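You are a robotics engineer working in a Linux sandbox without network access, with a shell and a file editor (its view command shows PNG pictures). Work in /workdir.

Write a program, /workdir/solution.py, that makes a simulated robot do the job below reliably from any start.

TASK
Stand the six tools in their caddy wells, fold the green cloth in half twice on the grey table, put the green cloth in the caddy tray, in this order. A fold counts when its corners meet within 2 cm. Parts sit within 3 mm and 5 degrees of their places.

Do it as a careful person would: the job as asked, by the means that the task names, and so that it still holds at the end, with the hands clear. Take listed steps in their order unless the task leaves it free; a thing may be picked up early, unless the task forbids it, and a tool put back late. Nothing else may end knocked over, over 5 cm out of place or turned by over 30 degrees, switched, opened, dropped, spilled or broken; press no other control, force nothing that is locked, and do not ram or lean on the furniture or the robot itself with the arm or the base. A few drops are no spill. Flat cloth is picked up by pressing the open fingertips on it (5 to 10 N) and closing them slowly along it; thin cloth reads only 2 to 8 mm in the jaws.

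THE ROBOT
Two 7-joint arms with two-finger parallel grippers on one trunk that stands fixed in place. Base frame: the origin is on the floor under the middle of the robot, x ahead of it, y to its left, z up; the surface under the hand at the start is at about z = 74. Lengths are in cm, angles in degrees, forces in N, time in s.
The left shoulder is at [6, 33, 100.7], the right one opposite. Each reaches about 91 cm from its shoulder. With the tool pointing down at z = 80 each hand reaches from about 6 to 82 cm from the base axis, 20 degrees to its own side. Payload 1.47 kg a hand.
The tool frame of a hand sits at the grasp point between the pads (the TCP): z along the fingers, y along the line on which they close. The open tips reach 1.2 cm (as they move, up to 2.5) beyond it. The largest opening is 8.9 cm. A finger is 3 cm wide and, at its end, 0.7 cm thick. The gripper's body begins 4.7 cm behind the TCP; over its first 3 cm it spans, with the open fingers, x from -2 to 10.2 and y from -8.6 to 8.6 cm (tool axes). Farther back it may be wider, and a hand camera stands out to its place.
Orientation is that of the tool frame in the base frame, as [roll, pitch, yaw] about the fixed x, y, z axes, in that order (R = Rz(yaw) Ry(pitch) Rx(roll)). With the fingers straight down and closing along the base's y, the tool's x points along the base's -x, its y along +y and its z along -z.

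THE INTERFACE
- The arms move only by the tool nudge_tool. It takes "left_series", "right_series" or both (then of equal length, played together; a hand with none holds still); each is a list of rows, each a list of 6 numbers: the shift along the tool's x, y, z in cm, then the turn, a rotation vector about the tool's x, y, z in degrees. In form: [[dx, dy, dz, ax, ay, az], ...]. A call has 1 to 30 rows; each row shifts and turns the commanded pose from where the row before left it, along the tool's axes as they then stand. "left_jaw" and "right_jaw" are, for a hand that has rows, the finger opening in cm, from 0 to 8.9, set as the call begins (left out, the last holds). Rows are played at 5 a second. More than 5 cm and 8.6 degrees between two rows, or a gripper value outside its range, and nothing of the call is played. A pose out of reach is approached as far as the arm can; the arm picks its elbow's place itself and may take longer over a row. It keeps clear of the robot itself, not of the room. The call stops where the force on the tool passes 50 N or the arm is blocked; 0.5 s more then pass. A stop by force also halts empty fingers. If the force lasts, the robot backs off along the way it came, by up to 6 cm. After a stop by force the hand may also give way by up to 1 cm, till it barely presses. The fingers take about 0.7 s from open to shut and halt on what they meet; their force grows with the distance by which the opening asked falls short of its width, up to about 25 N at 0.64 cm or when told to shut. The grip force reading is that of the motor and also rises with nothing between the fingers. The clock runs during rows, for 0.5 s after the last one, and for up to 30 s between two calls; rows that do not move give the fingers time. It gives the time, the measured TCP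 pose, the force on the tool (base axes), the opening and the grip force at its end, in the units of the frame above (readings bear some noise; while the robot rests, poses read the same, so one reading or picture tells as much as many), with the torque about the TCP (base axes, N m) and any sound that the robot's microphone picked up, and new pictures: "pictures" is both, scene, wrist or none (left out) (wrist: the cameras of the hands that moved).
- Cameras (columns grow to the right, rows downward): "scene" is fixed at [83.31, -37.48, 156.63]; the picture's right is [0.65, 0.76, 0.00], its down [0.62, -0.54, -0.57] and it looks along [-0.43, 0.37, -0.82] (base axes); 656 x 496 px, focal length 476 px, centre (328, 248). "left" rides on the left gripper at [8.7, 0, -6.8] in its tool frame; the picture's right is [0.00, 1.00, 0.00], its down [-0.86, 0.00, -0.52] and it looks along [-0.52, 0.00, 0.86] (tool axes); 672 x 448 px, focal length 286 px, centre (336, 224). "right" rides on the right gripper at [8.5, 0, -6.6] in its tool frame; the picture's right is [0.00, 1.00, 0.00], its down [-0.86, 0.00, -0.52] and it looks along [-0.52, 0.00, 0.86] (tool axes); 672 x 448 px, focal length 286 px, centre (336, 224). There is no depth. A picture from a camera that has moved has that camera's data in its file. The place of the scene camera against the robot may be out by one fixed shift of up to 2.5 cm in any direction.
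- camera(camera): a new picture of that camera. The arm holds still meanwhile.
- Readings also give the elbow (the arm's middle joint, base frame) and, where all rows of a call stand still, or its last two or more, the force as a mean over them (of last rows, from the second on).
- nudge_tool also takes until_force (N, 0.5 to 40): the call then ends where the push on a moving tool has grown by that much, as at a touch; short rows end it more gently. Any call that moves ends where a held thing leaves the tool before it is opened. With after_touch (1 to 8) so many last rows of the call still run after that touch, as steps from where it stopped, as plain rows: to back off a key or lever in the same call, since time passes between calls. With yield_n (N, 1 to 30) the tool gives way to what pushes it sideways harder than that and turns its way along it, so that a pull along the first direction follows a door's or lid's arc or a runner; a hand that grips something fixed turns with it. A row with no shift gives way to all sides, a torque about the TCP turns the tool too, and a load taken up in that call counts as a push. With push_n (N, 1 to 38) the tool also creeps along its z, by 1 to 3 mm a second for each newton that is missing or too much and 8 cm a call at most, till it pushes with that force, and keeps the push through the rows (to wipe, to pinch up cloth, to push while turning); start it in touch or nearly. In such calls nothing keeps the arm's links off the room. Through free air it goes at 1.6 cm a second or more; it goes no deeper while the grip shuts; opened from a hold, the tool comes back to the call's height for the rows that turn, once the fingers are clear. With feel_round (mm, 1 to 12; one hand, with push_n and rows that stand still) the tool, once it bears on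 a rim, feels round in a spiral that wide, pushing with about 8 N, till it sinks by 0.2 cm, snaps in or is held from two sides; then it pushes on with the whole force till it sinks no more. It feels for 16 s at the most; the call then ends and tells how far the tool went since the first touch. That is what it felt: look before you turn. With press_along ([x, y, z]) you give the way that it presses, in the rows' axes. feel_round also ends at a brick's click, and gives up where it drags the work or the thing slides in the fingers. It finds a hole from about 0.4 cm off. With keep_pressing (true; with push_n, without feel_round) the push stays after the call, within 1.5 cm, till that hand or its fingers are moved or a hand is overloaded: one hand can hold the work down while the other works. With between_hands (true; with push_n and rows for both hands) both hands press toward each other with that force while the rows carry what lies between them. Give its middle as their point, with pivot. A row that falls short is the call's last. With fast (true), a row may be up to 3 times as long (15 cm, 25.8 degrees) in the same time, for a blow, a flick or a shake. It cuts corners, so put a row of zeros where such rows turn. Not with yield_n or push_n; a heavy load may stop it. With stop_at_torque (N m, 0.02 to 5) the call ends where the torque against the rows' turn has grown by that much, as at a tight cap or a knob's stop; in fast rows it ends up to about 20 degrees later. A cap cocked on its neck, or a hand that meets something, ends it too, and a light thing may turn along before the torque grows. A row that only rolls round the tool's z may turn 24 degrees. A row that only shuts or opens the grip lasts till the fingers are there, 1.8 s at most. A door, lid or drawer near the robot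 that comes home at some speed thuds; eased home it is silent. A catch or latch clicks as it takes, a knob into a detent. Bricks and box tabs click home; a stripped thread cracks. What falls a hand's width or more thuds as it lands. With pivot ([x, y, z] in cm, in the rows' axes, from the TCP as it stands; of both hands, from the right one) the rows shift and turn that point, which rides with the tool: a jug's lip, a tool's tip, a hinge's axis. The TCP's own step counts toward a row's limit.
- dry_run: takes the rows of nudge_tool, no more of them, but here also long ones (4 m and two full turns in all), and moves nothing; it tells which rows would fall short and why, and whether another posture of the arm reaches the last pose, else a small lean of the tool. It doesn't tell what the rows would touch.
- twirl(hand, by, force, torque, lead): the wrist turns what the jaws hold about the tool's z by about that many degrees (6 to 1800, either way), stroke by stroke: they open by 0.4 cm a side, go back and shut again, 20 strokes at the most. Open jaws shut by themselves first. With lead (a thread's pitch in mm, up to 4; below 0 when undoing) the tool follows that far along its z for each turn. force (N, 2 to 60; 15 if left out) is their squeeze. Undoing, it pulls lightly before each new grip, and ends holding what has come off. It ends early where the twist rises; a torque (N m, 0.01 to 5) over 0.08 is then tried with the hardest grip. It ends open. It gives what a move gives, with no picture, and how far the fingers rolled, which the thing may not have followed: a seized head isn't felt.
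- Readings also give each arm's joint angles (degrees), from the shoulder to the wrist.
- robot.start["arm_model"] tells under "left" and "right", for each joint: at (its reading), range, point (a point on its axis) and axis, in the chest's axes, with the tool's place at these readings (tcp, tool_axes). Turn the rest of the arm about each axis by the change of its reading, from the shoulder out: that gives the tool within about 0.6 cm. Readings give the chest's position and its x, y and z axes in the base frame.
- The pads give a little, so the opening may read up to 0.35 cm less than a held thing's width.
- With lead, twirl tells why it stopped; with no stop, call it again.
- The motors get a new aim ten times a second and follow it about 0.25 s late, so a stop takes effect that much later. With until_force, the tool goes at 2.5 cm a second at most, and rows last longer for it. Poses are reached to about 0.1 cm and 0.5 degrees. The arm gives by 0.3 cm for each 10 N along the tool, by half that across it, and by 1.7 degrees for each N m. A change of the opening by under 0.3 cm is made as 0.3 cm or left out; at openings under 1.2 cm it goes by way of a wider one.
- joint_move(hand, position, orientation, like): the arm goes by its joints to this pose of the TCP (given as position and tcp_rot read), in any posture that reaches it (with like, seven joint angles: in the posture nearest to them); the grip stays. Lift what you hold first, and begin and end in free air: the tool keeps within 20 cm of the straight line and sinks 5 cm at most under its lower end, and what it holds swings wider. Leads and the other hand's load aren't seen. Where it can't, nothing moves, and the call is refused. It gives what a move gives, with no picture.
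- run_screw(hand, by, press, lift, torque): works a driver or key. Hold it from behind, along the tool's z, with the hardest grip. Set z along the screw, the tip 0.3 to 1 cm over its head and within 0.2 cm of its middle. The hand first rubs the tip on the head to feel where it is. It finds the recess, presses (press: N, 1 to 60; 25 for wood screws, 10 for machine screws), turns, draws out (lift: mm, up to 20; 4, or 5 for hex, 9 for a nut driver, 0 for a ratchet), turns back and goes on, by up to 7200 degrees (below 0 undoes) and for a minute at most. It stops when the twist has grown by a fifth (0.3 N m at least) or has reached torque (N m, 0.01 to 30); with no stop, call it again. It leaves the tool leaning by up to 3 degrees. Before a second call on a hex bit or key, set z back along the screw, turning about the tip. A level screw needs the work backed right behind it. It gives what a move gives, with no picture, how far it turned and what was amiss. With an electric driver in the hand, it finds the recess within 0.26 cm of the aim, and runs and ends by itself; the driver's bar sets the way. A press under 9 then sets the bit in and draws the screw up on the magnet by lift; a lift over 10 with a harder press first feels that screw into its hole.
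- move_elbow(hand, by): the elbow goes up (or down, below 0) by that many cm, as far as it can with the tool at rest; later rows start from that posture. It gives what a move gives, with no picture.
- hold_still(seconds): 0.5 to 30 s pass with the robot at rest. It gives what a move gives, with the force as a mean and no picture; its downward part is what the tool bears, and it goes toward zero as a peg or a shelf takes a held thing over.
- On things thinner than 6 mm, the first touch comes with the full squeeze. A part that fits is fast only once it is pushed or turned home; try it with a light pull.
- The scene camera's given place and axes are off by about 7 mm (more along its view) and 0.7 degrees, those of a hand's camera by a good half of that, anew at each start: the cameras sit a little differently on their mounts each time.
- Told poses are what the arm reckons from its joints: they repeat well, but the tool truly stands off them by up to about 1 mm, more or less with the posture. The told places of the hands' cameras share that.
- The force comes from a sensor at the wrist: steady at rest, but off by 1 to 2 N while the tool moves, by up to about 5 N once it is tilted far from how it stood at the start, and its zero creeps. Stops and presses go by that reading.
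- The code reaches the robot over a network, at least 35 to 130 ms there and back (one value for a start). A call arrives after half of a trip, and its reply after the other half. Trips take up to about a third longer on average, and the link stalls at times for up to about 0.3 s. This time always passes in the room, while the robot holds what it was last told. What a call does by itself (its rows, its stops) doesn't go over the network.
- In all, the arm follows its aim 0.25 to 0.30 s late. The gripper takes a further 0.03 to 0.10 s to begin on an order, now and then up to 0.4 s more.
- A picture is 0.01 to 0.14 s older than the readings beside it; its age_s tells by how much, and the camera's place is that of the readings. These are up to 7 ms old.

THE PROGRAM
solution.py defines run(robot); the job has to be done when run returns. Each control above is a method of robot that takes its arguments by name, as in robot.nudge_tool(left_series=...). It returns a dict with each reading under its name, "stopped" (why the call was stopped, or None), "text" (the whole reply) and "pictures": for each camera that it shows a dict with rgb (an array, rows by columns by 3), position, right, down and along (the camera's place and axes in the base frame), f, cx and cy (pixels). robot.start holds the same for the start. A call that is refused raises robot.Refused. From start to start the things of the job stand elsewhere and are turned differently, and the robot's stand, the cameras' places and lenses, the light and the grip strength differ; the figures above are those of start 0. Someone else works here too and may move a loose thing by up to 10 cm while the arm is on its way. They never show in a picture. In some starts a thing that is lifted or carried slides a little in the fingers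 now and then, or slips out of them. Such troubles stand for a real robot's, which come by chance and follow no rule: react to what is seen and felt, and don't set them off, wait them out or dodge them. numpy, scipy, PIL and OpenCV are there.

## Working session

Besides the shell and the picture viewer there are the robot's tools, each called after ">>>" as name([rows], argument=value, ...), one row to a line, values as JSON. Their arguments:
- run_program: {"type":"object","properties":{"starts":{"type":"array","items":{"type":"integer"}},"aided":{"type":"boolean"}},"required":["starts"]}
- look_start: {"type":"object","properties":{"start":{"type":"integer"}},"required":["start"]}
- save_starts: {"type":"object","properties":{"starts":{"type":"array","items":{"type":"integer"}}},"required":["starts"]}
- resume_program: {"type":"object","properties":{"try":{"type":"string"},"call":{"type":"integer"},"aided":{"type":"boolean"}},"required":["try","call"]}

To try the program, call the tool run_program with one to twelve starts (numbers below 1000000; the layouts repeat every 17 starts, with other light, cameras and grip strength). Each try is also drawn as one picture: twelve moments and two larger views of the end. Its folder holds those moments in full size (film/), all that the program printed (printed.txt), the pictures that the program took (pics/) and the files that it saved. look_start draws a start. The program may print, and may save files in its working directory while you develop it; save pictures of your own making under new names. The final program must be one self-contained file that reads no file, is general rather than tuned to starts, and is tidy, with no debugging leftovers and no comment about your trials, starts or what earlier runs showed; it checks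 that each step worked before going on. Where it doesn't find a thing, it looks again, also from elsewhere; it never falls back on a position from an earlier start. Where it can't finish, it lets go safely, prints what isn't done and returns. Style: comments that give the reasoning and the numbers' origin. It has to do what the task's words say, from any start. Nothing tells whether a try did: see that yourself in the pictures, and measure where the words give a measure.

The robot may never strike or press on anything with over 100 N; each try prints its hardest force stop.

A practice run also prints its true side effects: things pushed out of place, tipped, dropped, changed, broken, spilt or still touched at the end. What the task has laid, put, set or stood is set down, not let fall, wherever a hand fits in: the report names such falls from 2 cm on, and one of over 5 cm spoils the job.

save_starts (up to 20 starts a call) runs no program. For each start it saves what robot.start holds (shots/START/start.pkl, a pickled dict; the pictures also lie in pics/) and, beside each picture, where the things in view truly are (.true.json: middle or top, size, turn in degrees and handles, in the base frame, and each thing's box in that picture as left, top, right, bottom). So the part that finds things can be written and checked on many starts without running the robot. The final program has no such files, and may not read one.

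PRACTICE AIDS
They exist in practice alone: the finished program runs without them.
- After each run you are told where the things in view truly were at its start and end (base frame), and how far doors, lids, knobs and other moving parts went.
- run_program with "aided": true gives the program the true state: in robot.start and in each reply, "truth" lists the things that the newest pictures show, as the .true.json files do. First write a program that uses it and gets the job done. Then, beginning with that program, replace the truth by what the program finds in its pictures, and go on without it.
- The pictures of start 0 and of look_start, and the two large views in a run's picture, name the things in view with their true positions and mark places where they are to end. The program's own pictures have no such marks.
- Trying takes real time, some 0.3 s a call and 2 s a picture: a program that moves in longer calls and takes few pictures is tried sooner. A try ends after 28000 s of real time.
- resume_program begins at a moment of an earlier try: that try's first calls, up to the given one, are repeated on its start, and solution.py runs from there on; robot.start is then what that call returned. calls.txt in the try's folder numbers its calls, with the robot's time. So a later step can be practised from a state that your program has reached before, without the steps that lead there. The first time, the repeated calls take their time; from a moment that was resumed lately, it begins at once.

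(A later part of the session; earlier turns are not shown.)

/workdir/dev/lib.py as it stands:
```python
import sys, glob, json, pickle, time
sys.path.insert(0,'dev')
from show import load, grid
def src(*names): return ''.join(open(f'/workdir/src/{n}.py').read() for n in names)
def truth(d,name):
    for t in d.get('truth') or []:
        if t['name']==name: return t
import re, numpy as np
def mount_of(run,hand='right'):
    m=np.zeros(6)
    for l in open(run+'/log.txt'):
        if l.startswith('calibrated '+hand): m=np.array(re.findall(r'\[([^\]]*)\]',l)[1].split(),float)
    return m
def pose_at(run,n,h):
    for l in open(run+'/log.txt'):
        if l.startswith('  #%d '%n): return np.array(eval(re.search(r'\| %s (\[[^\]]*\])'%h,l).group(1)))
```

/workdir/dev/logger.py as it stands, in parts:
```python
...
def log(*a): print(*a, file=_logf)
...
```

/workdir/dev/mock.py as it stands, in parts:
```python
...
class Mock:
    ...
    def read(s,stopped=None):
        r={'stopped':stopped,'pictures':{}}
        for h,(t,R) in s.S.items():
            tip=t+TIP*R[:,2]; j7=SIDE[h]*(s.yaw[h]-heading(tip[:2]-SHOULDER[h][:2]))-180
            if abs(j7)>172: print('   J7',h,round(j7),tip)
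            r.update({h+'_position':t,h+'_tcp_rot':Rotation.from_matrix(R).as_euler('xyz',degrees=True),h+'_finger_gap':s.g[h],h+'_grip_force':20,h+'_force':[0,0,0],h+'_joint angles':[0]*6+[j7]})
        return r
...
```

View /workdir/viz/a.png

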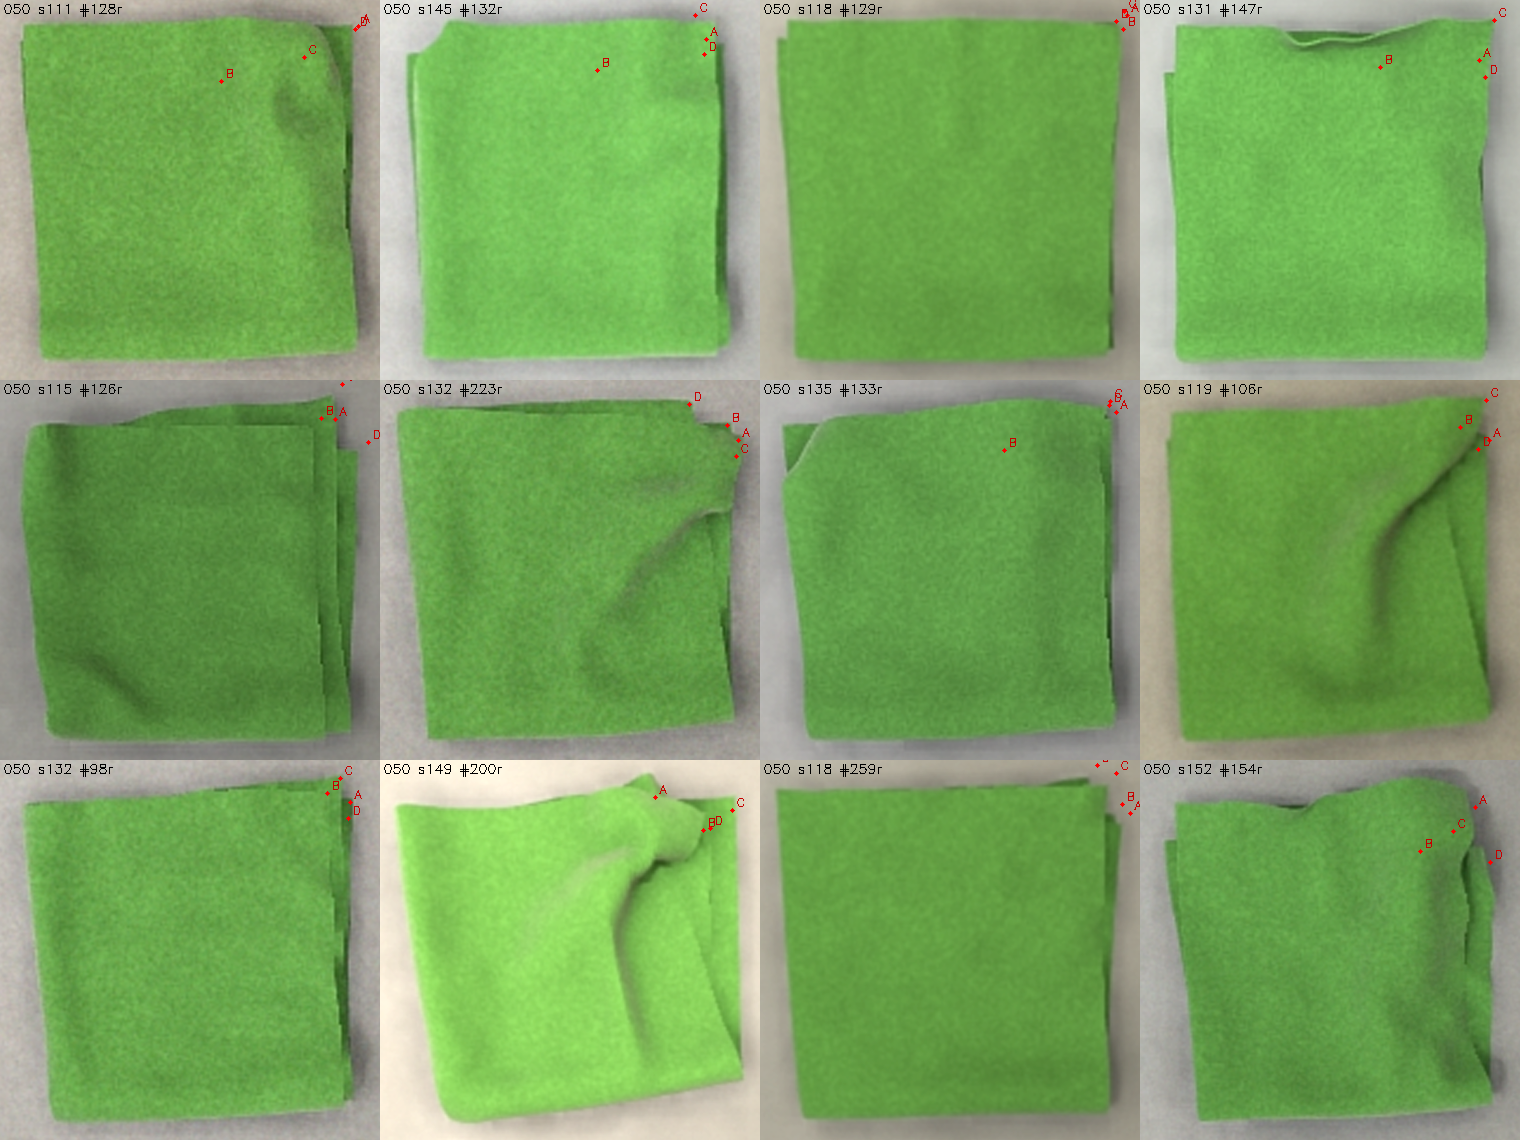

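```bash
cd /workdir && python3 - <<'E'
import re,glob,numpy as np
for run in ('049','050'):
  print(run)
  for d in sorted(glob.glob(f'runs/{run}_start*')):
    w=np.array([[float(a),float(b)] for a,b in re.findall(r'#\d+ \w+ w(\d+) t([\d.]+)',open(d+'/log.txt').read())])
    ts=np.arange(0,w[-1,1],60); W=np.interp(ts,w[:,1],w[:,0])
    print(d[-3:],int(w[-1,0]),int(w[-1,1]),np.round(np.diff(W)/60,1))
E
nproc; uptime
```

```text
049
102 1070 607 [1.  1.2 1.1 1.3 3.1 2.4 1.7 1.7 1.7 2.3]
103 919 525 [1.  1.3 1.2 2.1 2.5 2.  1.6 1.7]
104 1042 578 [1.1 1.3 1.3 1.9 3.1 1.6 1.8 1.7 1.6]
105 1103 638 [1.  1.2 1.2 2.  2.5 2.1 1.4 2.  1.6 1.6]
106 1934 909 [1.  1.2 1.2 1.8 2.1 2.  1.8 1.8 1.5 2.2 2.4 3.3 3.5 2.8 3. ]
107 956 524 [1.  1.3 1.1 1.9 2.6 2.3 1.7 2. ]
109 1000 559 [1.  1.2 1.2 1.4 2.9 2.  1.9 1.6 2.5]
111 1569 788 [1.  1.2 1.2 1.8 3.4 2.  1.6 1.7 2.  2.  1.8 2.8 3.4]
114 850 494 [1.  1.3 1.1 2.5 2.6 1.7 1.5 1.9]
115 1549 781 [1.  1.3 1.3 1.6 3.5 2.2 1.6 1.6 2.2 1.9 1.8 2.9 2.9]
116 960 543 [1.1 1.3 1.2 1.5 3.  2.  1.6 1.8 2.3]
118 1496 804 [1.  1.2 1.1 2.1 2.  2.2 1.5 1.6 2.2 1.7 1.7 2.7 2.8]
050
111 2869 574 [3.8 4.8 4.2 4.3 4.5 4.5 7.4 5.3 5.3]
115 3040 598 [4.4 5.1 4.7 6.  2.8 5.6 5.  8.4 5.6]
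118 3494 634 [5.6 6.  4.4 5.7 3.3 6.5 7.5 8.8 4.3 3.6]
119 3221 583 [4.  6.1 5.  5.1 4.5 6.  6.8 8.  4.9]
123 3038 592 [ 3.8  3.5  4.1  5.6  5.2  3.7  6.   5.3 10. ]
128 3209 601 [4.6 5.7 6.8 5.5 3.2 4.6 7.8 6.6 4.7 3.8]
131 3067 585 [3.7 6.4 4.7 5.6 4.9 4.1 6.5 7.  4.6]
132 2820 547 [4.3 5.3 5.3 4.3 5.8 5.6 4.7 6.6 4.6]
135 3106 569 [4.2 5.1 4.9 5.  4.2 5.2 9.  7.2 4.3]
145 2804 575 [4.  5.2 5.8 4.5 3.8 4.2 6.  6.1 4.3]
149 2542 491 [2.8 5.7 5.  5.5 5.6 5.4 5.5 5.6]
152 2080 403 [5.3 5.5 6.  5.5 4.  4.7]
2
 05:05:38 up 14:59,  0 users,  load average: 0.07, 0.06, 0.01
```

```bash
cd /workdir && cat src/cloth_see.py src/motion.py
```

```text
# ---------------------------------------------------------------------------
# Seeing the cloth
# ---------------------------------------------------------------------------

CLOTH = 31.5   # the side of the square cloth, measured lying flat
SPACING = 0.1  # cm between the points of an outline


def greenness(view):
    """About 0.33 on the cloth, 0.17 where it shines, and near 0 on grey and on teal."""
    r, g, b = cv2.split(cv2.GaussianBlur(view.rgb, (0, 0), 0.8))
    return (g - np.maximum(r, b)) / (g + 0.12)


def fit_line(points):
    middle = points.mean(axis=0)
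    direction = np.linalg.svd(points - middle, full_matrices=False)[2][0]
    return middle, direction * np.sign(direction @ (points[-1] - points[0]))


def crossing(a, u, b, v):
    return a + u * ((b - a) @ across(v)) / (u @ across(v))


class Corner:
    """A jutting point of the cloth's outline, with the two edges that run from it."""

    def __init__(self, outline, index):
        steps = np.arange(int(36 / SPACING))
        count = len(outline.points)
        lines, self.lengths, wobble = [], [], 0.0
        for way in (1, -1):
            arm = outline.points[(index + way * steps) % count]
            seen = outline.seen[(index + way * steps) % count]
            middle, direction = fit_line(arm[4:26])
            wobble = max(wobble, np.std((arm[4:26] - middle) @ across(direction)))
            lines.append((middle, direction))
            self.lengths.append(self._straight_length(arm, seen))
        self.edges = [direction for _, direction in lines]
        self.angle = np.degrees(np.arccos(np.clip(self.edges[0] @ self.edges[1], -1, 1)))
        self.inward = unit(self.edges[0] + self.edges[1])
        self.index, self.point = index, outline.points[index]
        meeting = crossing(*lines[0], *lines[1]) if 25 < self.angle < 150 else self.point
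        blunt = dist(meeting, self.point)
        if blunt < 0.5:
            self.point = meeting
        # A corner of the cloth itself that lies flat is square, sharp and straight-edged;
        # what a fold makes of the outline seldom is all three. Under 1 is a sure one.
        self.doubt = np.linalg.norm([(self.angle - 90) / 9, blunt / 0.55, wobble / 0.06])

    @staticmethod
    def _straight_length(arm, seen):
        """How far the outline runs on without a bend."""
        end = 10
        while end + 5 < len(arm) and seen[end:end + 5].all():
            chord = arm[end + 5] - arm[3]
            if np.abs((arm[3:end + 5] - arm[3]) @ across(unit(chord))).max() > 0.12 + 0.028 * np.linalg.norm(chord):
                break
            end += 5
        return dist(arm[end], arm[0])


class Box:
    """A rectangle round an outline's points, leaving out the few that jut most. Its length lies along `way`."""

    def __init__(self, points, way):
        self.way, self.axes = way, np.array([way, across(way)])
        low, high = np.percentile(points @ self.axes.T, (7, 93), axis=0)
        self.middle, self.size = (low + high) / 2 @ self.axes, high - low
        self.length, self.width = self.size
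        self.points = (points - self.middle) @ self.axes.T
        self.off = np.abs((np.abs(self.points) - self.size / 2).max(axis=1))
        self.misfit = self.off.max()

    def to_base(self, local):
        return self.middle + np.asarray(local, float) @ self.axes

    def edge(self, axis, end, round_about, within, at=None):
        """Where the outline truly crosses that axis at one end (1 or -1), by a line through a stretch of it."""
        out, along = self.points[:, axis], self.points[:, 1 - axis]
        stretch = (end * out > 0) & (np.abs(along - round_about) < within)
        return np.polyval(np.polyfit(along[stretch], out[stretch], 1), round_about if at is None else at)

    def corner(self, *ends):
        """Where the two sides at a corner would meet, and how blunt it is: by its distance from there or its width."""
        at = np.array(ends) * self.size / 2
        meeting = np.array([self.edge(k, ends[k], at[1 - k] - 6 * ends[1 - k], 3, at[1 - k]) for k in (0, 1)])
        # Within 0.6 cm of its tip a sharp corner looks about 1.7 cm wide, a dog-eared one 3 cm or more.
        out = self.points @ unit(ends)
        width = np.ptp(self.points[out > out.max() - 0.6] @ across(unit(ends)))
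        return meeting, max(np.linalg.norm(self.points - meeting, axis=1).min(), width - 1.7)

    def corners(self):
        """The four corners in turn, how blunt each is, and the side from each to the next; the first is the back."""
        corners, blunt = map(np.array, zip(*(self.corner(*ends) for ends in ((-1, -1), (-1, 1), (1, 1), (1, -1)))))
        return corners, blunt, np.linalg.norm(corners - np.roll(corners, -1, axis=0), axis=1)


class Outline:
    """The edge of the largest green patch in a view, as it lies on the level z."""

    def __init__(self, view, z):
        self.view, self.z = view, z
        self.green = greenness(view)
        fine = cv2.resize(self.green, None, fx=3, fy=3, interpolation=cv2.INTER_LINEAR) > 0.14
        contours = cv2.findContours(fine.astype(np.uint8), cv2.RETR_EXTERNAL, cv2.CHAIN_APPROX_NONE)[0]
        self.area, self.corners, self.whole = 0.0, [], False
        if not contours or max(map(cv2.contourArea, contours)) < 9 * 300:
            return
        points = view.on_plane((max(contours, key=cv2.contourArea)[:, 0] - 1) / 3, z)
        points = ndimage.gaussian_filter1d(points, 2.0, axis=0, mode="wrap")
        run = np.r_[0, np.cumsum(np.linalg.norm(np.diff(points, axis=0), axis=1))]
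        self.points = np.column_stack([np.interp(np.arange(0, run[-1], SPACING), run, c) for c in points.T])
        x, y = self.points.T
        self.area = (x @ np.roll(y, -1) - y @ np.roll(x, -1)) / 2
        if self.area < 0:
            self.points, self.area = self.points[::-1], -self.area
        self.middle = (self.points.min(axis=0) + self.points.max(axis=0)) / 2
        moments = cv2.moments(self.points.astype(np.float32))
        self.centre = np.array([moments["m10"], moments["m01"]]) / moments["m00"]

        # The edge isn't the cloth's own at the picture's border or beside the black fingers.
        pixels = view.pixels(on_level(self.points, z))
        black = (cv2.blur(view.rgb.max(axis=2), (3, 3)) < 0.3) & (self.green < 0.1)
        black = cv2.morphologyEx(black.astype(np.uint8), cv2.MORPH_OPEN, np.ones((5, 5)))
        self.seen = view.inside(pixels) & (sample(cv2.dilate(black, np.ones((9, 9))), pixels) == 0)
        self.whole = self.seen.mean() > 0.99

        ahead = np.roll(self.points, -18, axis=0) - self.points
        behind = self.points - np.roll(self.points, 18, axis=0)
        bend = wrap(heading(ahead.T) - heading(behind.T))
        clear = ndimage.minimum_filter1d(self.seen, 31, mode="wrap")
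        peaks = (bend == ndimage.maximum_filter1d(bend, 31, mode="wrap")) & (bend > 35) & clear
        self.corners = [Corner(self, i) for i in np.flatnonzero(peaks)]

    def covers(self, points):
        """For each point on the table, whether the cloth lies there."""
        return sample(self.green, self.view.pixels(on_level(points, self.z))) > 0.14

    def agreement(self, other, point):
        """The share of the spots round the point, as far as the other outline's view shows them, on which both agree."""
        spots = point + np.array(list(itertools.product(np.arange(-4, 4.1, 0.5), repeat=2)))
        pixels = other.view.pixels(on_level(spots, self.z))
        spots = spots[other.view.inside(pixels) & (sample(other.view.clear, pixels) > 0.5)]
        return np.mean(self.covers(spots) == other.covers(spots))

    def between(self, a, b):
        """The edge from one corner to another, the shorter way round, and the way into the cloth from it."""
        steps = int(wrap(b.index - a.index, len(self.points)))
        edge = self.points[(a.index + np.sign(steps) * np.arange(abs(steps))) % len(self.points)]
        return edge, np.sign(steps) * across(unit(b.point - a.point))

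    def box(self, way):
        """The rectangle that fits the edge best, with its first axis about along `way`."""
        boxes = [Box(self.points, towards(heading(way) + turn)) for turn in np.arange(-44, 45, 4)]
        rough = min(boxes, key=lambda box: box.off.mean()).way
        boxes = [Box(self.points, towards(heading(rough) + turn)) for turn in np.arange(-3, 3.1, 0.5)]
        return min(boxes, key=lambda box: box.off.mean())
import itertools

import cv2
import numpy as np
from scipy import ndimage
from scipy.optimize import least_squares, minimize
from scipy.spatial.transform import Rotation

# ---------------------------------------------------------------------------
# Moving the hands
#
# A pose is [x, y, z, yaw, lean_x, lean_y]: the place of the shut fingertips,
# the hand's turn about the vertical (0: camera toward the robot, fingers
# closing along y) and the degrees by which the fingers point toward +x and +y.
# ---------------------------------------------------------------------------

HANDS = ("left", "right")
SHOULDER = {"left": np.array([6.0, 33.0, 100.7]), "right": np.array([6.0, -33.0, 100.7])}
SIDE = {"left": 1, "right": -1}
OTHER = {"left": "right", "right": "left"}
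TIP = 2.5    # the shut fingertips lie this far beyond the TCP
OPEN = 8.9   # the largest opening


class Setback(Exception):
    """An attempt failed; it's worth a new look and another one."""


class GiveUp(Exception):
    """A step can't be finished; the text says why."""


def unit(v):
    v = np.asarray(v, float)
    return v / (np.linalg.norm(v) + 1e-12)


def heading(v):
    return np.degrees(np.arctan2(v[1], v[0]))


def towards(degrees):
    return np.array([np.cos(np.radians(degrees)), np.sin(np.radians(degrees))])


def across(v):
    """v turned a quarter to the left."""
    return np.array([-v[1], v[0]])


def wrap(degrees, period=360.0):
    return (degrees + period / 2) % period - period / 2


def dist(a, b):
    return float(np.linalg.norm(np.asarray(a) - np.asarray(b)))


def pose(xy, z, yaw, lean=(0.0, 0.0)):
    return np.array([xy[0], xy[1], z, yaw, lean[0], lean[1]], float)


def at_height(p, z):
    return pose(p, z, p[3], p[4:])


def axes(p):
    """The tool's axes (columns) at a pose."""
    lean = Rotation.from_rotvec([p[5], -p[4], 0.0], degrees=True)
    return (lean * Rotation.from_euler("z", p[3], degrees=True)).as_matrix() @ np.diag([-1.0, 1.0, -1.0])


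def wrist(p):
    """From the arm model: the wrist lies 24.7 cm behind the TCP."""
    return p[:3] - (TIP + 24.7) * axes(p)[:, 2]


def reach_left_over(hand, p):
    """How much farther (cm) the arm could stretch at this pose.

    The wrist's joint stands 7.6 cm off the tool's axis and comes at most 64.9 cm from the shoulder.
    """
    z = axes(p)[:, 2]
    to_shoulder = SHOULDER[hand] - wrist(p)
    along = to_shoulder @ z
    return 64.9 - np.hypot(along, np.linalg.norm(to_shoulder - along * z) - 7.6)


def middle_yaw(hand, xy):
    """The yaw at which the last joint is in the middle of its range: the camera points away along the arm."""
    return heading(np.asarray(xy[:2]) - SHOULDER[hand][:2]) + SIDE[hand] * 180


def yaw_room(hand, xy, yaw):
    """How many degrees the last joint is from its nearer stop."""
    return 180 - abs(yaw - middle_yaw(hand, xy))


def free_yaw(hand, xy, yaw):
    """The yaw, give or take full turns, as the last joint can do it, and its room."""
    yaw = middle_yaw(hand, xy) + wrap(yaw - middle_yaw(hand, xy))
    return yaw, yaw_room(hand, xy, yaw)


def in_reach(hand, p, spare=2.5):
    """The pose, leant no more than the arm needs to get there.

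    Nearer than 24 cm to the shoulder the wrist would straighten out and might flip over.
    """
    outward = unit(p[:2] - SHOULDER[hand][:2]) * (1 if reach_left_over(hand, p) < spare else -1)
    for lean in range(0, 42, 2):
        q = pose(p, p[2], p[3], p[4:] + lean * outward)
        if reach_left_over(hand, q) >= spare and dist(wrist(q), SHOULDER[hand]) >= 24:
            break
    return q


def finger_tips(opening):
    """How far the fingertips lie beyond the TCP: the fingers swing back as they open."""
    return np.interp(opening, (2, 4, 6, OPEN), (TIP, 2.4, 2.1, 1.2))


def hand_boxes(opening):
    """Boxes round one half of the hand, in tool axes from the shut fingertips: (least, most).

    Finger, its root, its knuckle, the body with the camera, and the wrist.
    """
    half, tip = opening / 2, finger_tips(opening) - TIP
    return np.array([[(-1.5, half, -7), (1.5, half + 1.3, tip)],
                     [(-1.7, half, -7), (1.7, half + 2.5, tip - 3.6)],
                     [(-2.0, half, -7), (2.0, half + 4.1, tip - 5.2)],
                     [(-2.0, 0, -30), (10.2, 5.0, -7)],
                     [(-5.0, 0, -30), (5.0, 5.0, -10)]])


def hand_clearance(p, opening, balls):
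    """The least distance from the hand to the balls (x, y, z, radius)."""
    local = (balls[:, :3] - p[:3]) @ axes(p)
    local[:, 1] = np.abs(local[:, 1])
    boxes = hand_boxes(opening)[:, :, None]
    outside = np.maximum(np.maximum(boxes[:, 0] - local, local - boxes[:, 1]), 0)
    return np.min(np.linalg.norm(outside, axis=2) - balls[:, 3], initial=9.0)


def aimed(target, z, yaw, tilt=0.0, off=14.0):
    """The pose, with the fingertips at z, whose camera sees the target `off` degrees from the tool's axis."""
    p = pose((0, 0), z, yaw, -tilt * towards(yaw))
    camera = axes(p) @ (8.6, 0, -6.7 - TIP)
    ray = axes(p) @ (-np.sin(np.radians(off)), 0, np.cos(np.radians(off)))
    p[:2] = np.asarray(target[:2]) - camera[:2] - ray[:2] * (target[2] - z - camera[2]) / ray[2]
    return p


class Arms:
    """Both arms, moved by poses in the base frame."""

    def __init__(self, robot):
        self.robot = robot
        self.reading = robot.start

    def call(self, control, **arguments):
        self.reading = getattr(self.robot, control)(**arguments)
        return self.reading

    def tool_axes(self, hand):
        return Rotation.from_euler("xyz", self.reading[hand + "_tcp_rot"], degrees=True).as_matrix()

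    def tcp(self, hand):
        return np.array(self.reading[hand + "_position"], float)

    def gap(self, hand):
        return self.reading[hand + "_finger_gap"]

    def force(self, hand):
        return np.array(self.reading[hand + "_force"], float)

    def pose(self, hand):
        R = self.tool_axes(hand)
        lean = unit(R[:2, 2]) * np.degrees(np.arccos(np.clip(-R[2, 2], -1, 1)))
        upright = Rotation.from_rotvec([-lean[1], lean[0], 0.0], degrees=True).as_matrix() @ R
        # The last joint reads 180 less than the hand's turn against the arm, which tells the full turns.
        tip = self.tcp(hand) + TIP * R[:, 2]
        arm = heading(tip[:2] - SHOULDER[hand][:2])
        rough = arm + SIDE[hand] * (self.reading[hand + "_joint angles"][6] + 180)
        return pose(tip, tip[2], rough + wrap(heading(-upright[:2, 0]) - rough), lean)

    def move(self, step=4.0, turn=8.0, jaw=None, rest=0, look=False, **options):
        """Take the hands (left=, right=: a pose or a list of poses) along their ways together.

        A row is at most `step` cm and `turn` degrees long; `rest` rows stand
        still at the end. Returns whether the move ran to its end.
        """
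        ways = {h: np.vstack([self.pose(h), options.pop(h)]) for h in HANDS if h in options}
        legs = np.max([self._leg_rows(way, step, turn) for way in ways.values()], axis=0)
        marks = np.r_[0.0, np.cumsum(np.maximum(legs, 1e-3))]
        count = int(np.ceil(marks[-1]))
        times = np.linspace(0, marks[-1], count + 1)
        if step > 1.5 and "until_force" not in options:
            # A short first and last row keep held things from swinging and the arm from lagging.
            count += 1
            times = np.r_[0.0, (np.arange(1, count) - 0.5) / (count - 1), 1.0] * marks[-1]
        rows = {}
        for hand, way in ways.items():
            poses = np.column_stack([np.interp(times, marks, column) for column in way.T])
            rows[hand] = [self._row(a, b) for a, b in zip(poses, poses[1:])] + [[0.0] * 6] * rest
        for first in range(0, count + rest, 30):
            arguments = dict(options)
            for hand in rows:
                arguments[hand + "_series"] = rows[hand][first:first + 30]
                opening = jaw.get(hand) if isinstance(jaw, dict) else jaw
                if opening is not None and first == 0:
                    arguments[hand + "_jaw"] = float(opening)
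            if look and first + 30 >= count + rest:
                arguments["pictures"] = "wrist"
            if self.call("nudge_tool", **arguments)["stopped"]:
                return False
        return True

    def stay(self, hands, rows=1, jaw=None, **options):
        """Rows that stand still: for the fingers, for pressing or for a mean of the force."""
        for hand in hands:
            options[hand + "_series"] = [[0.0] * 6] * rows
            if jaw is not None:
                options[hand + "_jaw"] = float(jaw)
        return not self.call("nudge_tool", **options)["stopped"]

    @staticmethod
    def _leg_rows(way, step, turn):
        change = np.diff(way, axis=0)
        angle = np.abs(change[:, 3]) + np.linalg.norm(change[:, 4:], axis=1)
        return np.maximum(np.linalg.norm(change[:, :3], axis=1) / step, angle / turn)

    @staticmethod
    def _row(a, b):
        Ra, Rb = axes(a), axes(b)
        shift = Ra.T @ ((b[:3] - TIP * Rb[:, 2]) - (a[:3] - TIP * Ra[:, 2]))
        return [float(v) for v in np.r_[shift, Rotation.from_matrix(Ra.T @ Rb).as_rotvec(degrees=True)]]
```

```bash
cd /workdir && for s in runs/049_start* runs/050_start*; do grep -A16 -E "^  square" $s/log.txt | grep -E "square|aim1|merits|GRIP|PINCH" | tr '\n' ' ' | sed -E 's/  square/\n/g' | sed -E "s/^/${s: -12} /" | cut -c1-330; echo;  grep -E "^== fold1" -A2 $s/log.txt | grep "sides 1" | awk 'NR==1' >/dev/null; done 2>/dev/null | grep -v '^$' | grep aim1 | cut -c1-300
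```

```text
049_start102  [-90.    31.63  31.48   0.75] in [[-0.4, -0.9, 0.2], [-0.1, -0.6, 0.3], [-0.0, 0.3, 0.2], [0.1, 1.0, 0.0]] ** aim1 -0.5 -0.2   fold merits (np.float64(-0.0), np.float64(-0.0))   PINCH l D 14.7 closing off diag 2 lean 0   PINCH r C 15.3 closing off diag 3 lean 0 
049_start103  [-90.5   31.6   31.77   0.84] in [[0.0, -0.4, 0.8], [-0.0, -0.1, 0.0], [-0.6, -0.8, 0.4], [0.1, 0.5, 0.0]] ** aim1 0.1 0.0   fold merits (np.float64(-0.0), np.float64(-0.0))   PINCH l B 15.5 closing off diag 2 lean 0   PINCH r D 15.5 closing off diag 2 lean 0 
049_start104  [-89.5   31.52  31.51   0.52] in [[0.0, -0.3, 0.0], [-0.1, 0.1, 0.7], [-0.0, -0.7, 0.4], [-0.8, 0.0, 0.2]] ** aim1 0.0 0.4   fold merits (np.float64(-0.0), np.float64(-0.0))   PINCH l A 15.5 closing off diag 4 lean 0   PINCH r B 15.2 closing off diag 3 lean 0 
049_start105  [-89.5   31.7   31.65   0.67] in [[-0.6, -0.4, 0.3], [-0.5, -0.4, 0.3], [-0.3, -0.4, 0.6], [0.3, 0.1, 0.0]] ** aim1 -0.1 -0.2   fold merits (np.float64(-0.0), np.float64(-0.0))   PINCH l A 15.7 closing off diag 5 lean 0   PINCH r D 15.2 closing off diag 2 lean 0 
049_start106  [-89.    31.74  31.45   0.71] in [[0.1, -0.7, 0.1], [-0.8, -0.4, 0.2], [-0.6, -0.6, 0.0], [0.3, 0.1, 0.0]] ** aim1 0.3 -0.0   fold merits (np.float64(-0.0), np.float64(-0.0))   PINCH l D 15.3 closing off diag 2 lean 0   PINCH r B 15.9 closing off diag 5 lean 0 
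049_start107  [-90.    31.21  31.05   1.07] in [[-0.2, -0.5, 0.1], [-0.4, 0.3, 0.0], [-1.0, -0.1, 0.4], [1.4, 0.0, 0.0]] ** aim1 0.1 0.6   fold merits (np.float64(-0.0), np.float64(-0.0))   PINCH l A 15.5 closing off diag 5 lean 0   PINCH r B 14.7 closing off diag 6 lean 0 
049_start109  [-90.    31.55  31.37   0.77] in [[-0.4, -0.6, 0.0], [0.2, 0.1, 0.0], [-0.0, -0.3, 0.0], [-0.2, -0.2, 0.0]] ** aim1 -0.1 0.1   fold merits (np.float64(-0.0), np.float64(-0.0))   PINCH l D 15.5 closing off diag 4 lean 0   PINCH r B 15.5 closing off diag 2 lean 0 
049_start111  [-87.5   31.01  30.81   0.82] in [[-0.4, 0.1, 0.0], [0.7, 0.2, 0.0], [0.5, -0.4, 0.4], [0.7, 1.5, 0.0]] ** aim1 -0.8 -1.2   fold merits (np.float64(-0.0), np.float64(-0.0))   PINCH l C 14.7 closing off diag 3 lean 0   PINCH r D 13.3 closing off diag 1 lean 0 
049_start114  [-90.5   31.44  31.25   0.71] in [[-0.3, -0.8, 0.2], [-0.1, -0.7, 0.1], [-0.7, 0.5, 0.4], [0.6, 0.2, 0.0]] ** aim1 -0.1 -0.3   fold merits (np.float64(-0.0), np.float64(-0.0))   PINCH l D 15.5 closing off diag 1 lean 0   PINCH r C 15.2 closing off diag 6 lean 0 
049_start115  [-90.5   31.25  31.41   1.42] in [[-0.4, -0.3, 1.1], [0.1, -0.2, 0.0], [-0.5, -0.4, 0.1], [1.6, 1.9, 0.0]] ** aim1 0.5 0.2   fold merits (np.float64(-0.0), np.float64(-0.0))   PINCH l D 14.0 closing off diag 4 lean 0   PINCH r C 15.5 closing off diag 7 lean 0 
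049_start116  [-88.5   31.7   31.57   0.82] in [[-0.1, -0.6, 0.1], [-0.7, 0.2, 0.2], [-0.8, -0.2, 0.3], [0.7, 0.3, 0.9]] ** aim1 0.1 0.5   fold merits (np.float64(-0.0), np.float64(-0.0))   PINCH l A 15.4 closing off diag 4 lean 0   PINCH r B 14.8 closing off diag 6 lean 0 
049_start118  [-89.5   31.6   31.74   1.19] in [[-0.4, -0.8, 0.2], [-0.0, -0.5, 0.2], [-0.1, -0.6, 0.0], [1.2, 1.5, 0.0]] ** aim1 0.9 -0.0   fold merits (np.float64(-0.0), np.float64(-0.0))   PINCH l D 14.0 closing off diag 2 lean 0   PINCH r B 15.9 closing off diag 2 lean 0 
050_start111  [-88.5   31.43  31.44   0.51] in [[-0.0, -0.8, 0.1], [-0.7, -0.3, 0.0], [-0.2, -0.1, 0.0], [-0.0, 0.4, 0.0]] ** aim1 -0.1 0.1   fold merits (np.float64(-0.0), np.float64(-0.0))   PINCH l D 15.5 closing off diag 3 lean 0   PINCH r B 15.5 closing off diag 5 lean 0 
050_start115  [-91.    31.85  31.37   1.05] in [[-0.7, -0.3, 0.1], [0.3, -0.2, 0.0], [-0.8, -0.3, 0.0], [0.5, 0.2, 0.0]] ** aim1 -0.0 0.2   fold merits (np.float64(-0.0), np.float64(-0.0))   PINCH l D 15.4 closing off diag 1 lean 0   PINCH r C 15.5 closing off diag 7 lean 0 
050_start118  [-89.    31.56  31.58   0.75] in [[-0.3, -0.6, 0.0], [0.6, 0.1, 0.7], [-0.4, -0.7, 0.5], [-0.5, 0.1, 0.0]] ** aim1 -0.2 0.2   fold merits (np.float64(-0.0), np.float64(-0.0))   PINCH l D 15.4 closing off diag 5 lean 0   PINCH r B 15.4 closing off diag 1 lean 0 
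050_start118  [-88.5   31.6   31.42   0.63] in [[-0.0, -0.5, 0.0], [0.4, 0.0, 0.4], [-0.5, -0.1, 0.2], [-0.7, 0.1, 0.0]] ** aim1 0.0 0.4   fold merits (np.float64(-0.0), np.float64(-0.0))   PINCH l A 15.6 closing off diag 3 lean 0   PINCH r D 15.0 closing off diag 6 lean 0 
050_start119  [-90.5   31.37  31.36   0.96] in [[-0.0, -0.7, 0.0], [-0.5, -0.4, 0.4], [-0.8, 0.0, 0.4], [0.5, 1.0, 0.5]] ** aim1 0.1 -0.1   fold merits (np.float64(-0.0), np.float64(-0.0))   PINCH l A 15.1 closing off diag 5 lean 0   PINCH r C 15.5 closing off diag 8 lean 0 
050_start128  [-87.5   31.48  31.43   0.92] in [[0.0, -0.2, 0.2], [-0.5, -0.4, 0.0], [-0.1, -0.4, 0.7], [1.0, 0.5, 2.2]] ** aim1 -0.2 -0.3   fold merits (np.float64(-0.0), np.float64(-0.0))   PINCH l D 15.0 closing off diag 1 lean 0   PINCH r C 15.5 closing off diag 4 lean 0 
050_start131  [-91.5   31.64  31.38   0.71] in [[-0.1, -0.5, 0.1], [-0.6, -0.2, 0.3], [-0.4, -0.1, 0.5], [0.6, -0.1, 0.6]] ** aim1 0.5 0.1   fold merits (np.float64(-0.0), np.float64(-0.0))   PINCH l A 15.1 closing off diag 4 lean 0   PINCH r B 15.4 closing off diag 4 lean 0 
050_start132  [-90.5   31.54  31.56   0.79] in [[-0.6, -0.7, 0.0], [-0.2, -0.4, 0.0], [-0.9, 0.1, 0.3], [0.6, 0.2, 0.1]] ** aim1 -0.0 0.4   fold merits (np.float64(-0.0), np.float64(-0.0))   PINCH l D 15.5 closing off diag 1 lean 0   PINCH r C 15.2 closing off diag 8 lean 0 
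050_start132  [-89.5   31.64  31.46   0.44] in [[-0.2, -0.8, 0.1], [-0.4, 0.0, 0.0], [0.0, -0.0, 0.0], [-0.3, -0.0, 0.3]] ** aim1 -0.0 0.4   fold merits (np.float64(-0.0), np.float64(-0.0))   PINCH l B 15.3 closing off diag 5 lean 0   PINCH r D 15.4 closing off diag 4 lean 0 
050_start135  [-89.    31.52  31.26   0.48] in [[-0.2, -0.6, 0.5], [0.1, 0.2, 1.3], [-0.1, -0.1, 0.6], [0.2, 0.2, 1.0]] ** aim1 -0.1 0.3   fold merits (np.float64(-0.0), np.float64(-0.0))   PINCH l D 15.4 closing off diag 2 lean 0   PINCH r B 15.0 closing off diag 2 lean 0 
050_start145  [-89.    31.7   31.7    0.56] in [[-0.5, 0.1, 0.0], [-0.3, -0.6, 0.0], [-0.5, -0.2, 0.5], [-0.4, -0.1, 0.3]] ** aim1 -0.2 -0.2   fold merits (np.float64(-0.0), np.float64(-0.0))   PINCH l D 15.2 closing off diag 5 lean 0   PINCH r C 15.6 closing off diag 4 lean 0 
050_start149  [-91.5   31.59  31.52   0.66] in [[-0.5, -0.2, 1.1], [-0.0, -0.2, 0.4], [0.0, -0.3, 0.4], [0.4, -0.2, 1.0]] ** aim1 0.5 0.3   fold merits (np.float64(-0.0), np.float64(-0.0))   PINCH l D 15.0 closing off diag 2 lean 0   PINCH r A 15.2 closing off diag 5 lean 0 
050_start152  [-89.    31.68  31.49   1.04] in [[-0.4, -0.2, 0.0], [-0.7, -0.2, 0.6], [0.1, -0.3, 0.1], [0.4, 0.6, 0.0]] ** aim1 0.5 0.5   fold merits (np.float64(-0.0), np.float64(-0.0))   PINCH l C 14.7 closing off diag 4 lean 0   PINCH r B 15.0 closing off diag 5 lean 0 
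```

```bash
cd /workdir && S=300 python3 dev/crop.py 5 050_start128:71 050_start115:81 050_start132:182 050_start149:155 050_start152:111 050_start128:91 050_start115:101 050_start132:202 050_start149:175 050_start152:131  050_start111:85 050_start145:89 050_start132:53 050_start118:86 050_start135:90  050_start111:105 050_start145:109 050_start132:73 050_start118:106 050_start135:110
```

```text
20
```

View /workdir/viz/a.png

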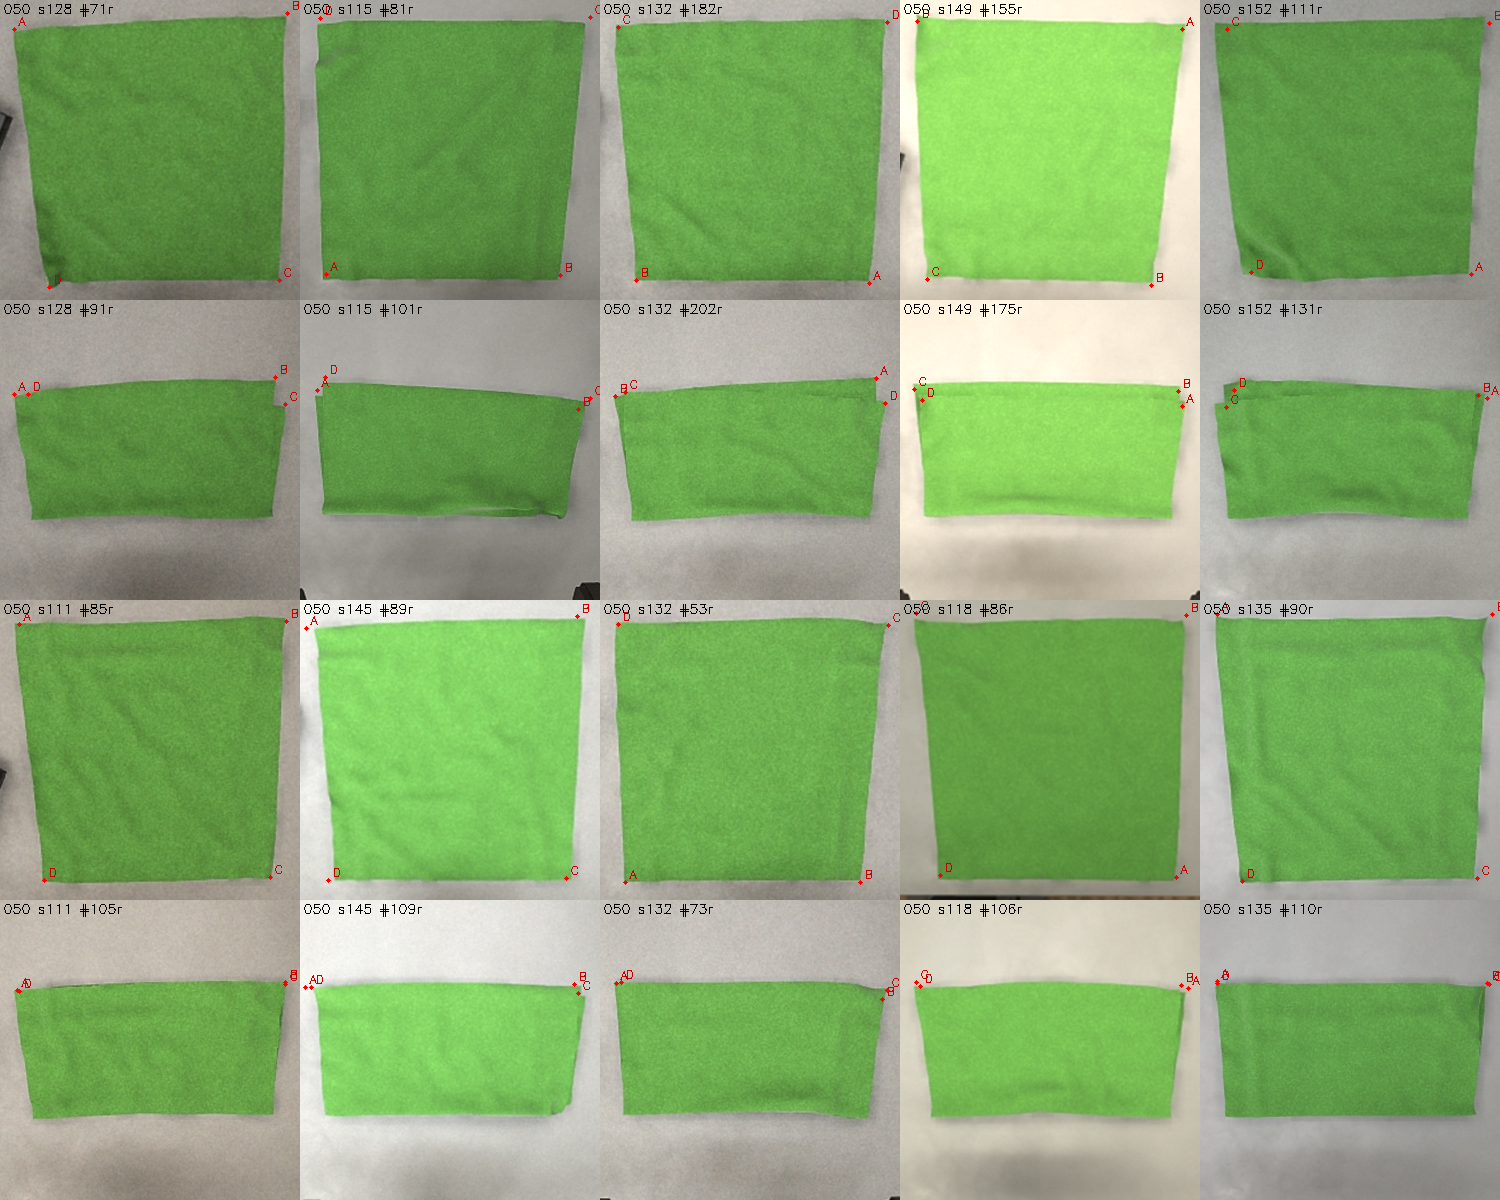

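```bash
cd /workdir && S=230 python3 dev/crop.py 7 050_start111:136,156,181,188,207,224 050_start128:136,155,162,181,188,206,228 050_start145:140,159,167,187,206,223 050_start115:134,153,161,179,199,220 050_start132:106,125,144,163 050_start118:137,156,163,182,201,220 050_start135:141,160,179,198,217,234 050_start119:114,132,156,169,187,206 050_start131:155,174,195,214
```

```text
47
```

View /workdir/viz/a.png

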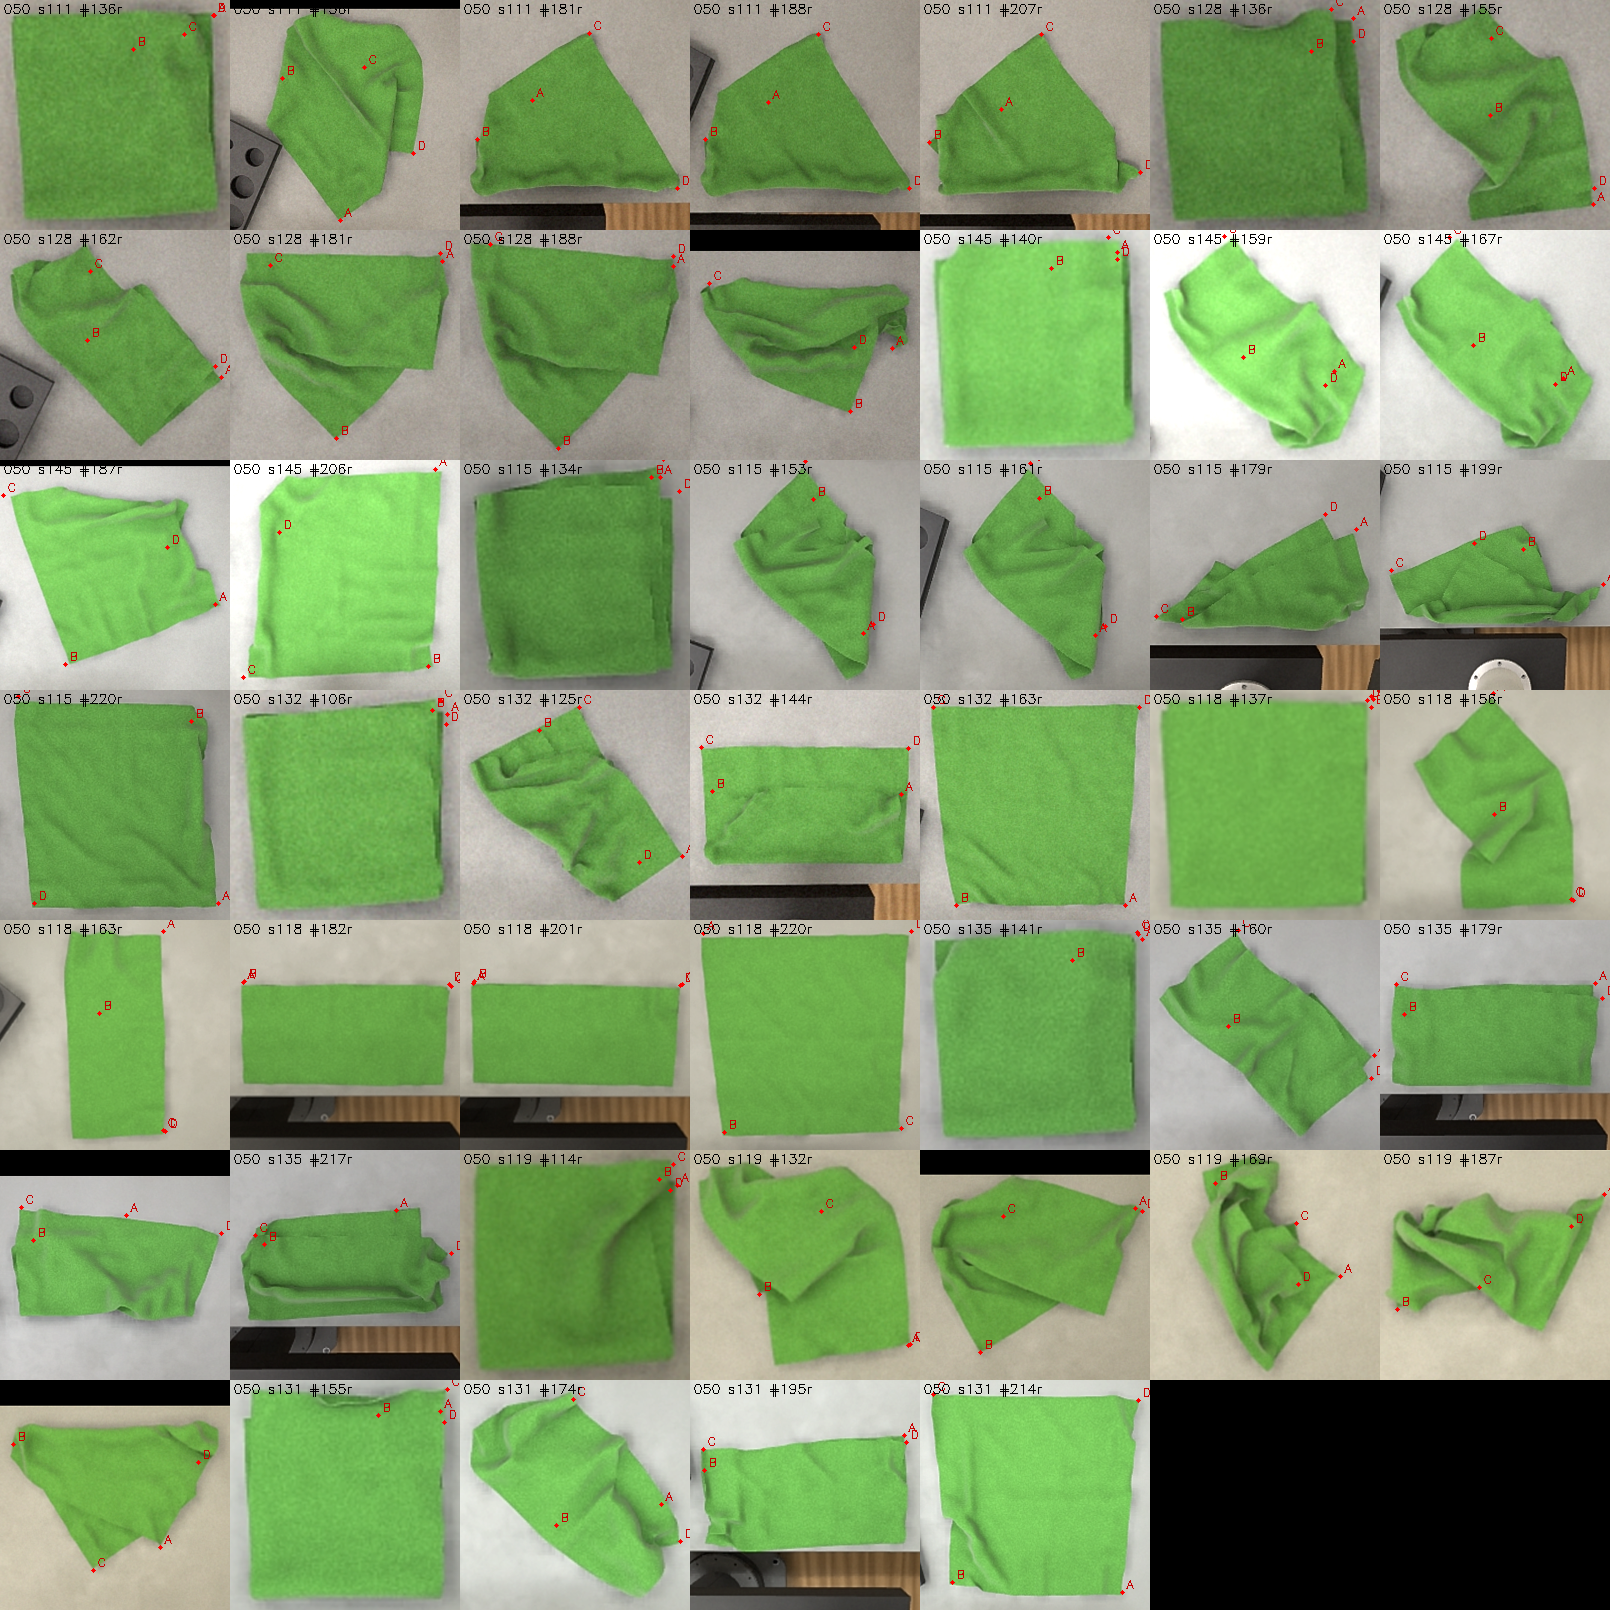

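```bash
cd /workdir && python3 - <<'E'
import re,glob,numpy as np,collections
res=collections.defaultdict(list)
for d in sorted(glob.glob('runs/0*_start*')):
    try: L=open(d+'/log.txt').read().split('\n')
    except: continue
    for i,l in enumerate(L):
        if l.startswith('  square'):
            g=None; slow=0; cl=None
            for m in L[i+1:i+90]:
                if m.startswith('  square') or m.startswith('SETBACK') or m.startswith('STRETCH'): break
                if m.startswith('  GRIP'): g=m.split()[1:]
                if 'push_n' in m and 'jaw' in m: slow+=1
                if m.startswith('      cloth') and g:
                    cl=np.array(eval(m[12:m.index(']]')+2])); 
                    D=np.sort(np.linalg.norm(cl[:,None,:2]-cl[:,:2],axis=2)[np.triu_indices(4,1)])
                    if D[1]<8: res[(d[5:8],g[0],g[1],slow>2)].append((round(D[0],1),round(D[1],1),g[2],g[3] if len(g)>3 else '')); break
for k,v in res.items(): print(k,' '.join('%.1f/%.1f'%x[:2] for x in v))
E
```

```text
('014', '3', '6', False) 1.7/1.8 0.8/0.9 0.4/0.6 1.2/2.6
('025', '3', '6', False) 1.5/3.0 0.2/0.5
('025', '3.6', '8', True) 1.3/1.8 0.6/3.2
('028', '3', '6', False) 0.5/0.6 0.1/0.6 0.6/1.2 0.1/0.5 0.3/0.4 2.9/6.1 0.4/0.4 0.5/0.9
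('028', '3.6', '8', True) 1.1/2.7
('029', '4.5', '8', True) 0.4/1.3 0.5/2.9 1.6/3.7 1.6/2.0 1.0/1.4 0.9/2.5 1.7/1.7 0.6/1.3 0.5/1.3 1.4/1.6
('033', '4.5', '8', True) 1.7/1.7 3.9/5.5 2.5/3.5 2.3/3.6 4.1/6.0 2.4/2.7 1.5/1.8 2.1/2.3 0.9/2.3 1.6/1.8
('036', '4.5', '8', True) 1.1/1.3 1.4/1.5 2.1/2.6 0.9/1.3 2.0/2.0 0.9/2.0 1.6/1.9 1.8/1.8 0.3/2.2 2.5/3.0
('037', '4.5', '8', True) 1.0/1.2 0.4/2.1 2.3/3.5 0.8/2.6 0.9/1.1 1.6/1.8 0.8/1.5 2.2/4.3 3.2/3.5
('049', '4.5', '8', True) 1.1/1.6 0.8/0.9 0.3/0.3 0.8/1.3 0.4/0.6 0.8/0.8 0.2/0.8 1.4/2.2 0.7/1.4 0.7/2.8 0.6/0.7 0.8/3.4
('050', '4.5', '8', True) 0.1/0.1 1.8/1.8 0.5/1.0 0.5/1.2 0.6/0.8 1.7/3.3 0.8/0.9 0.7/1.0 1.5/3.1 0.4/0.7 0.5/1.3 1.6/1.9 1.3/2.4
```

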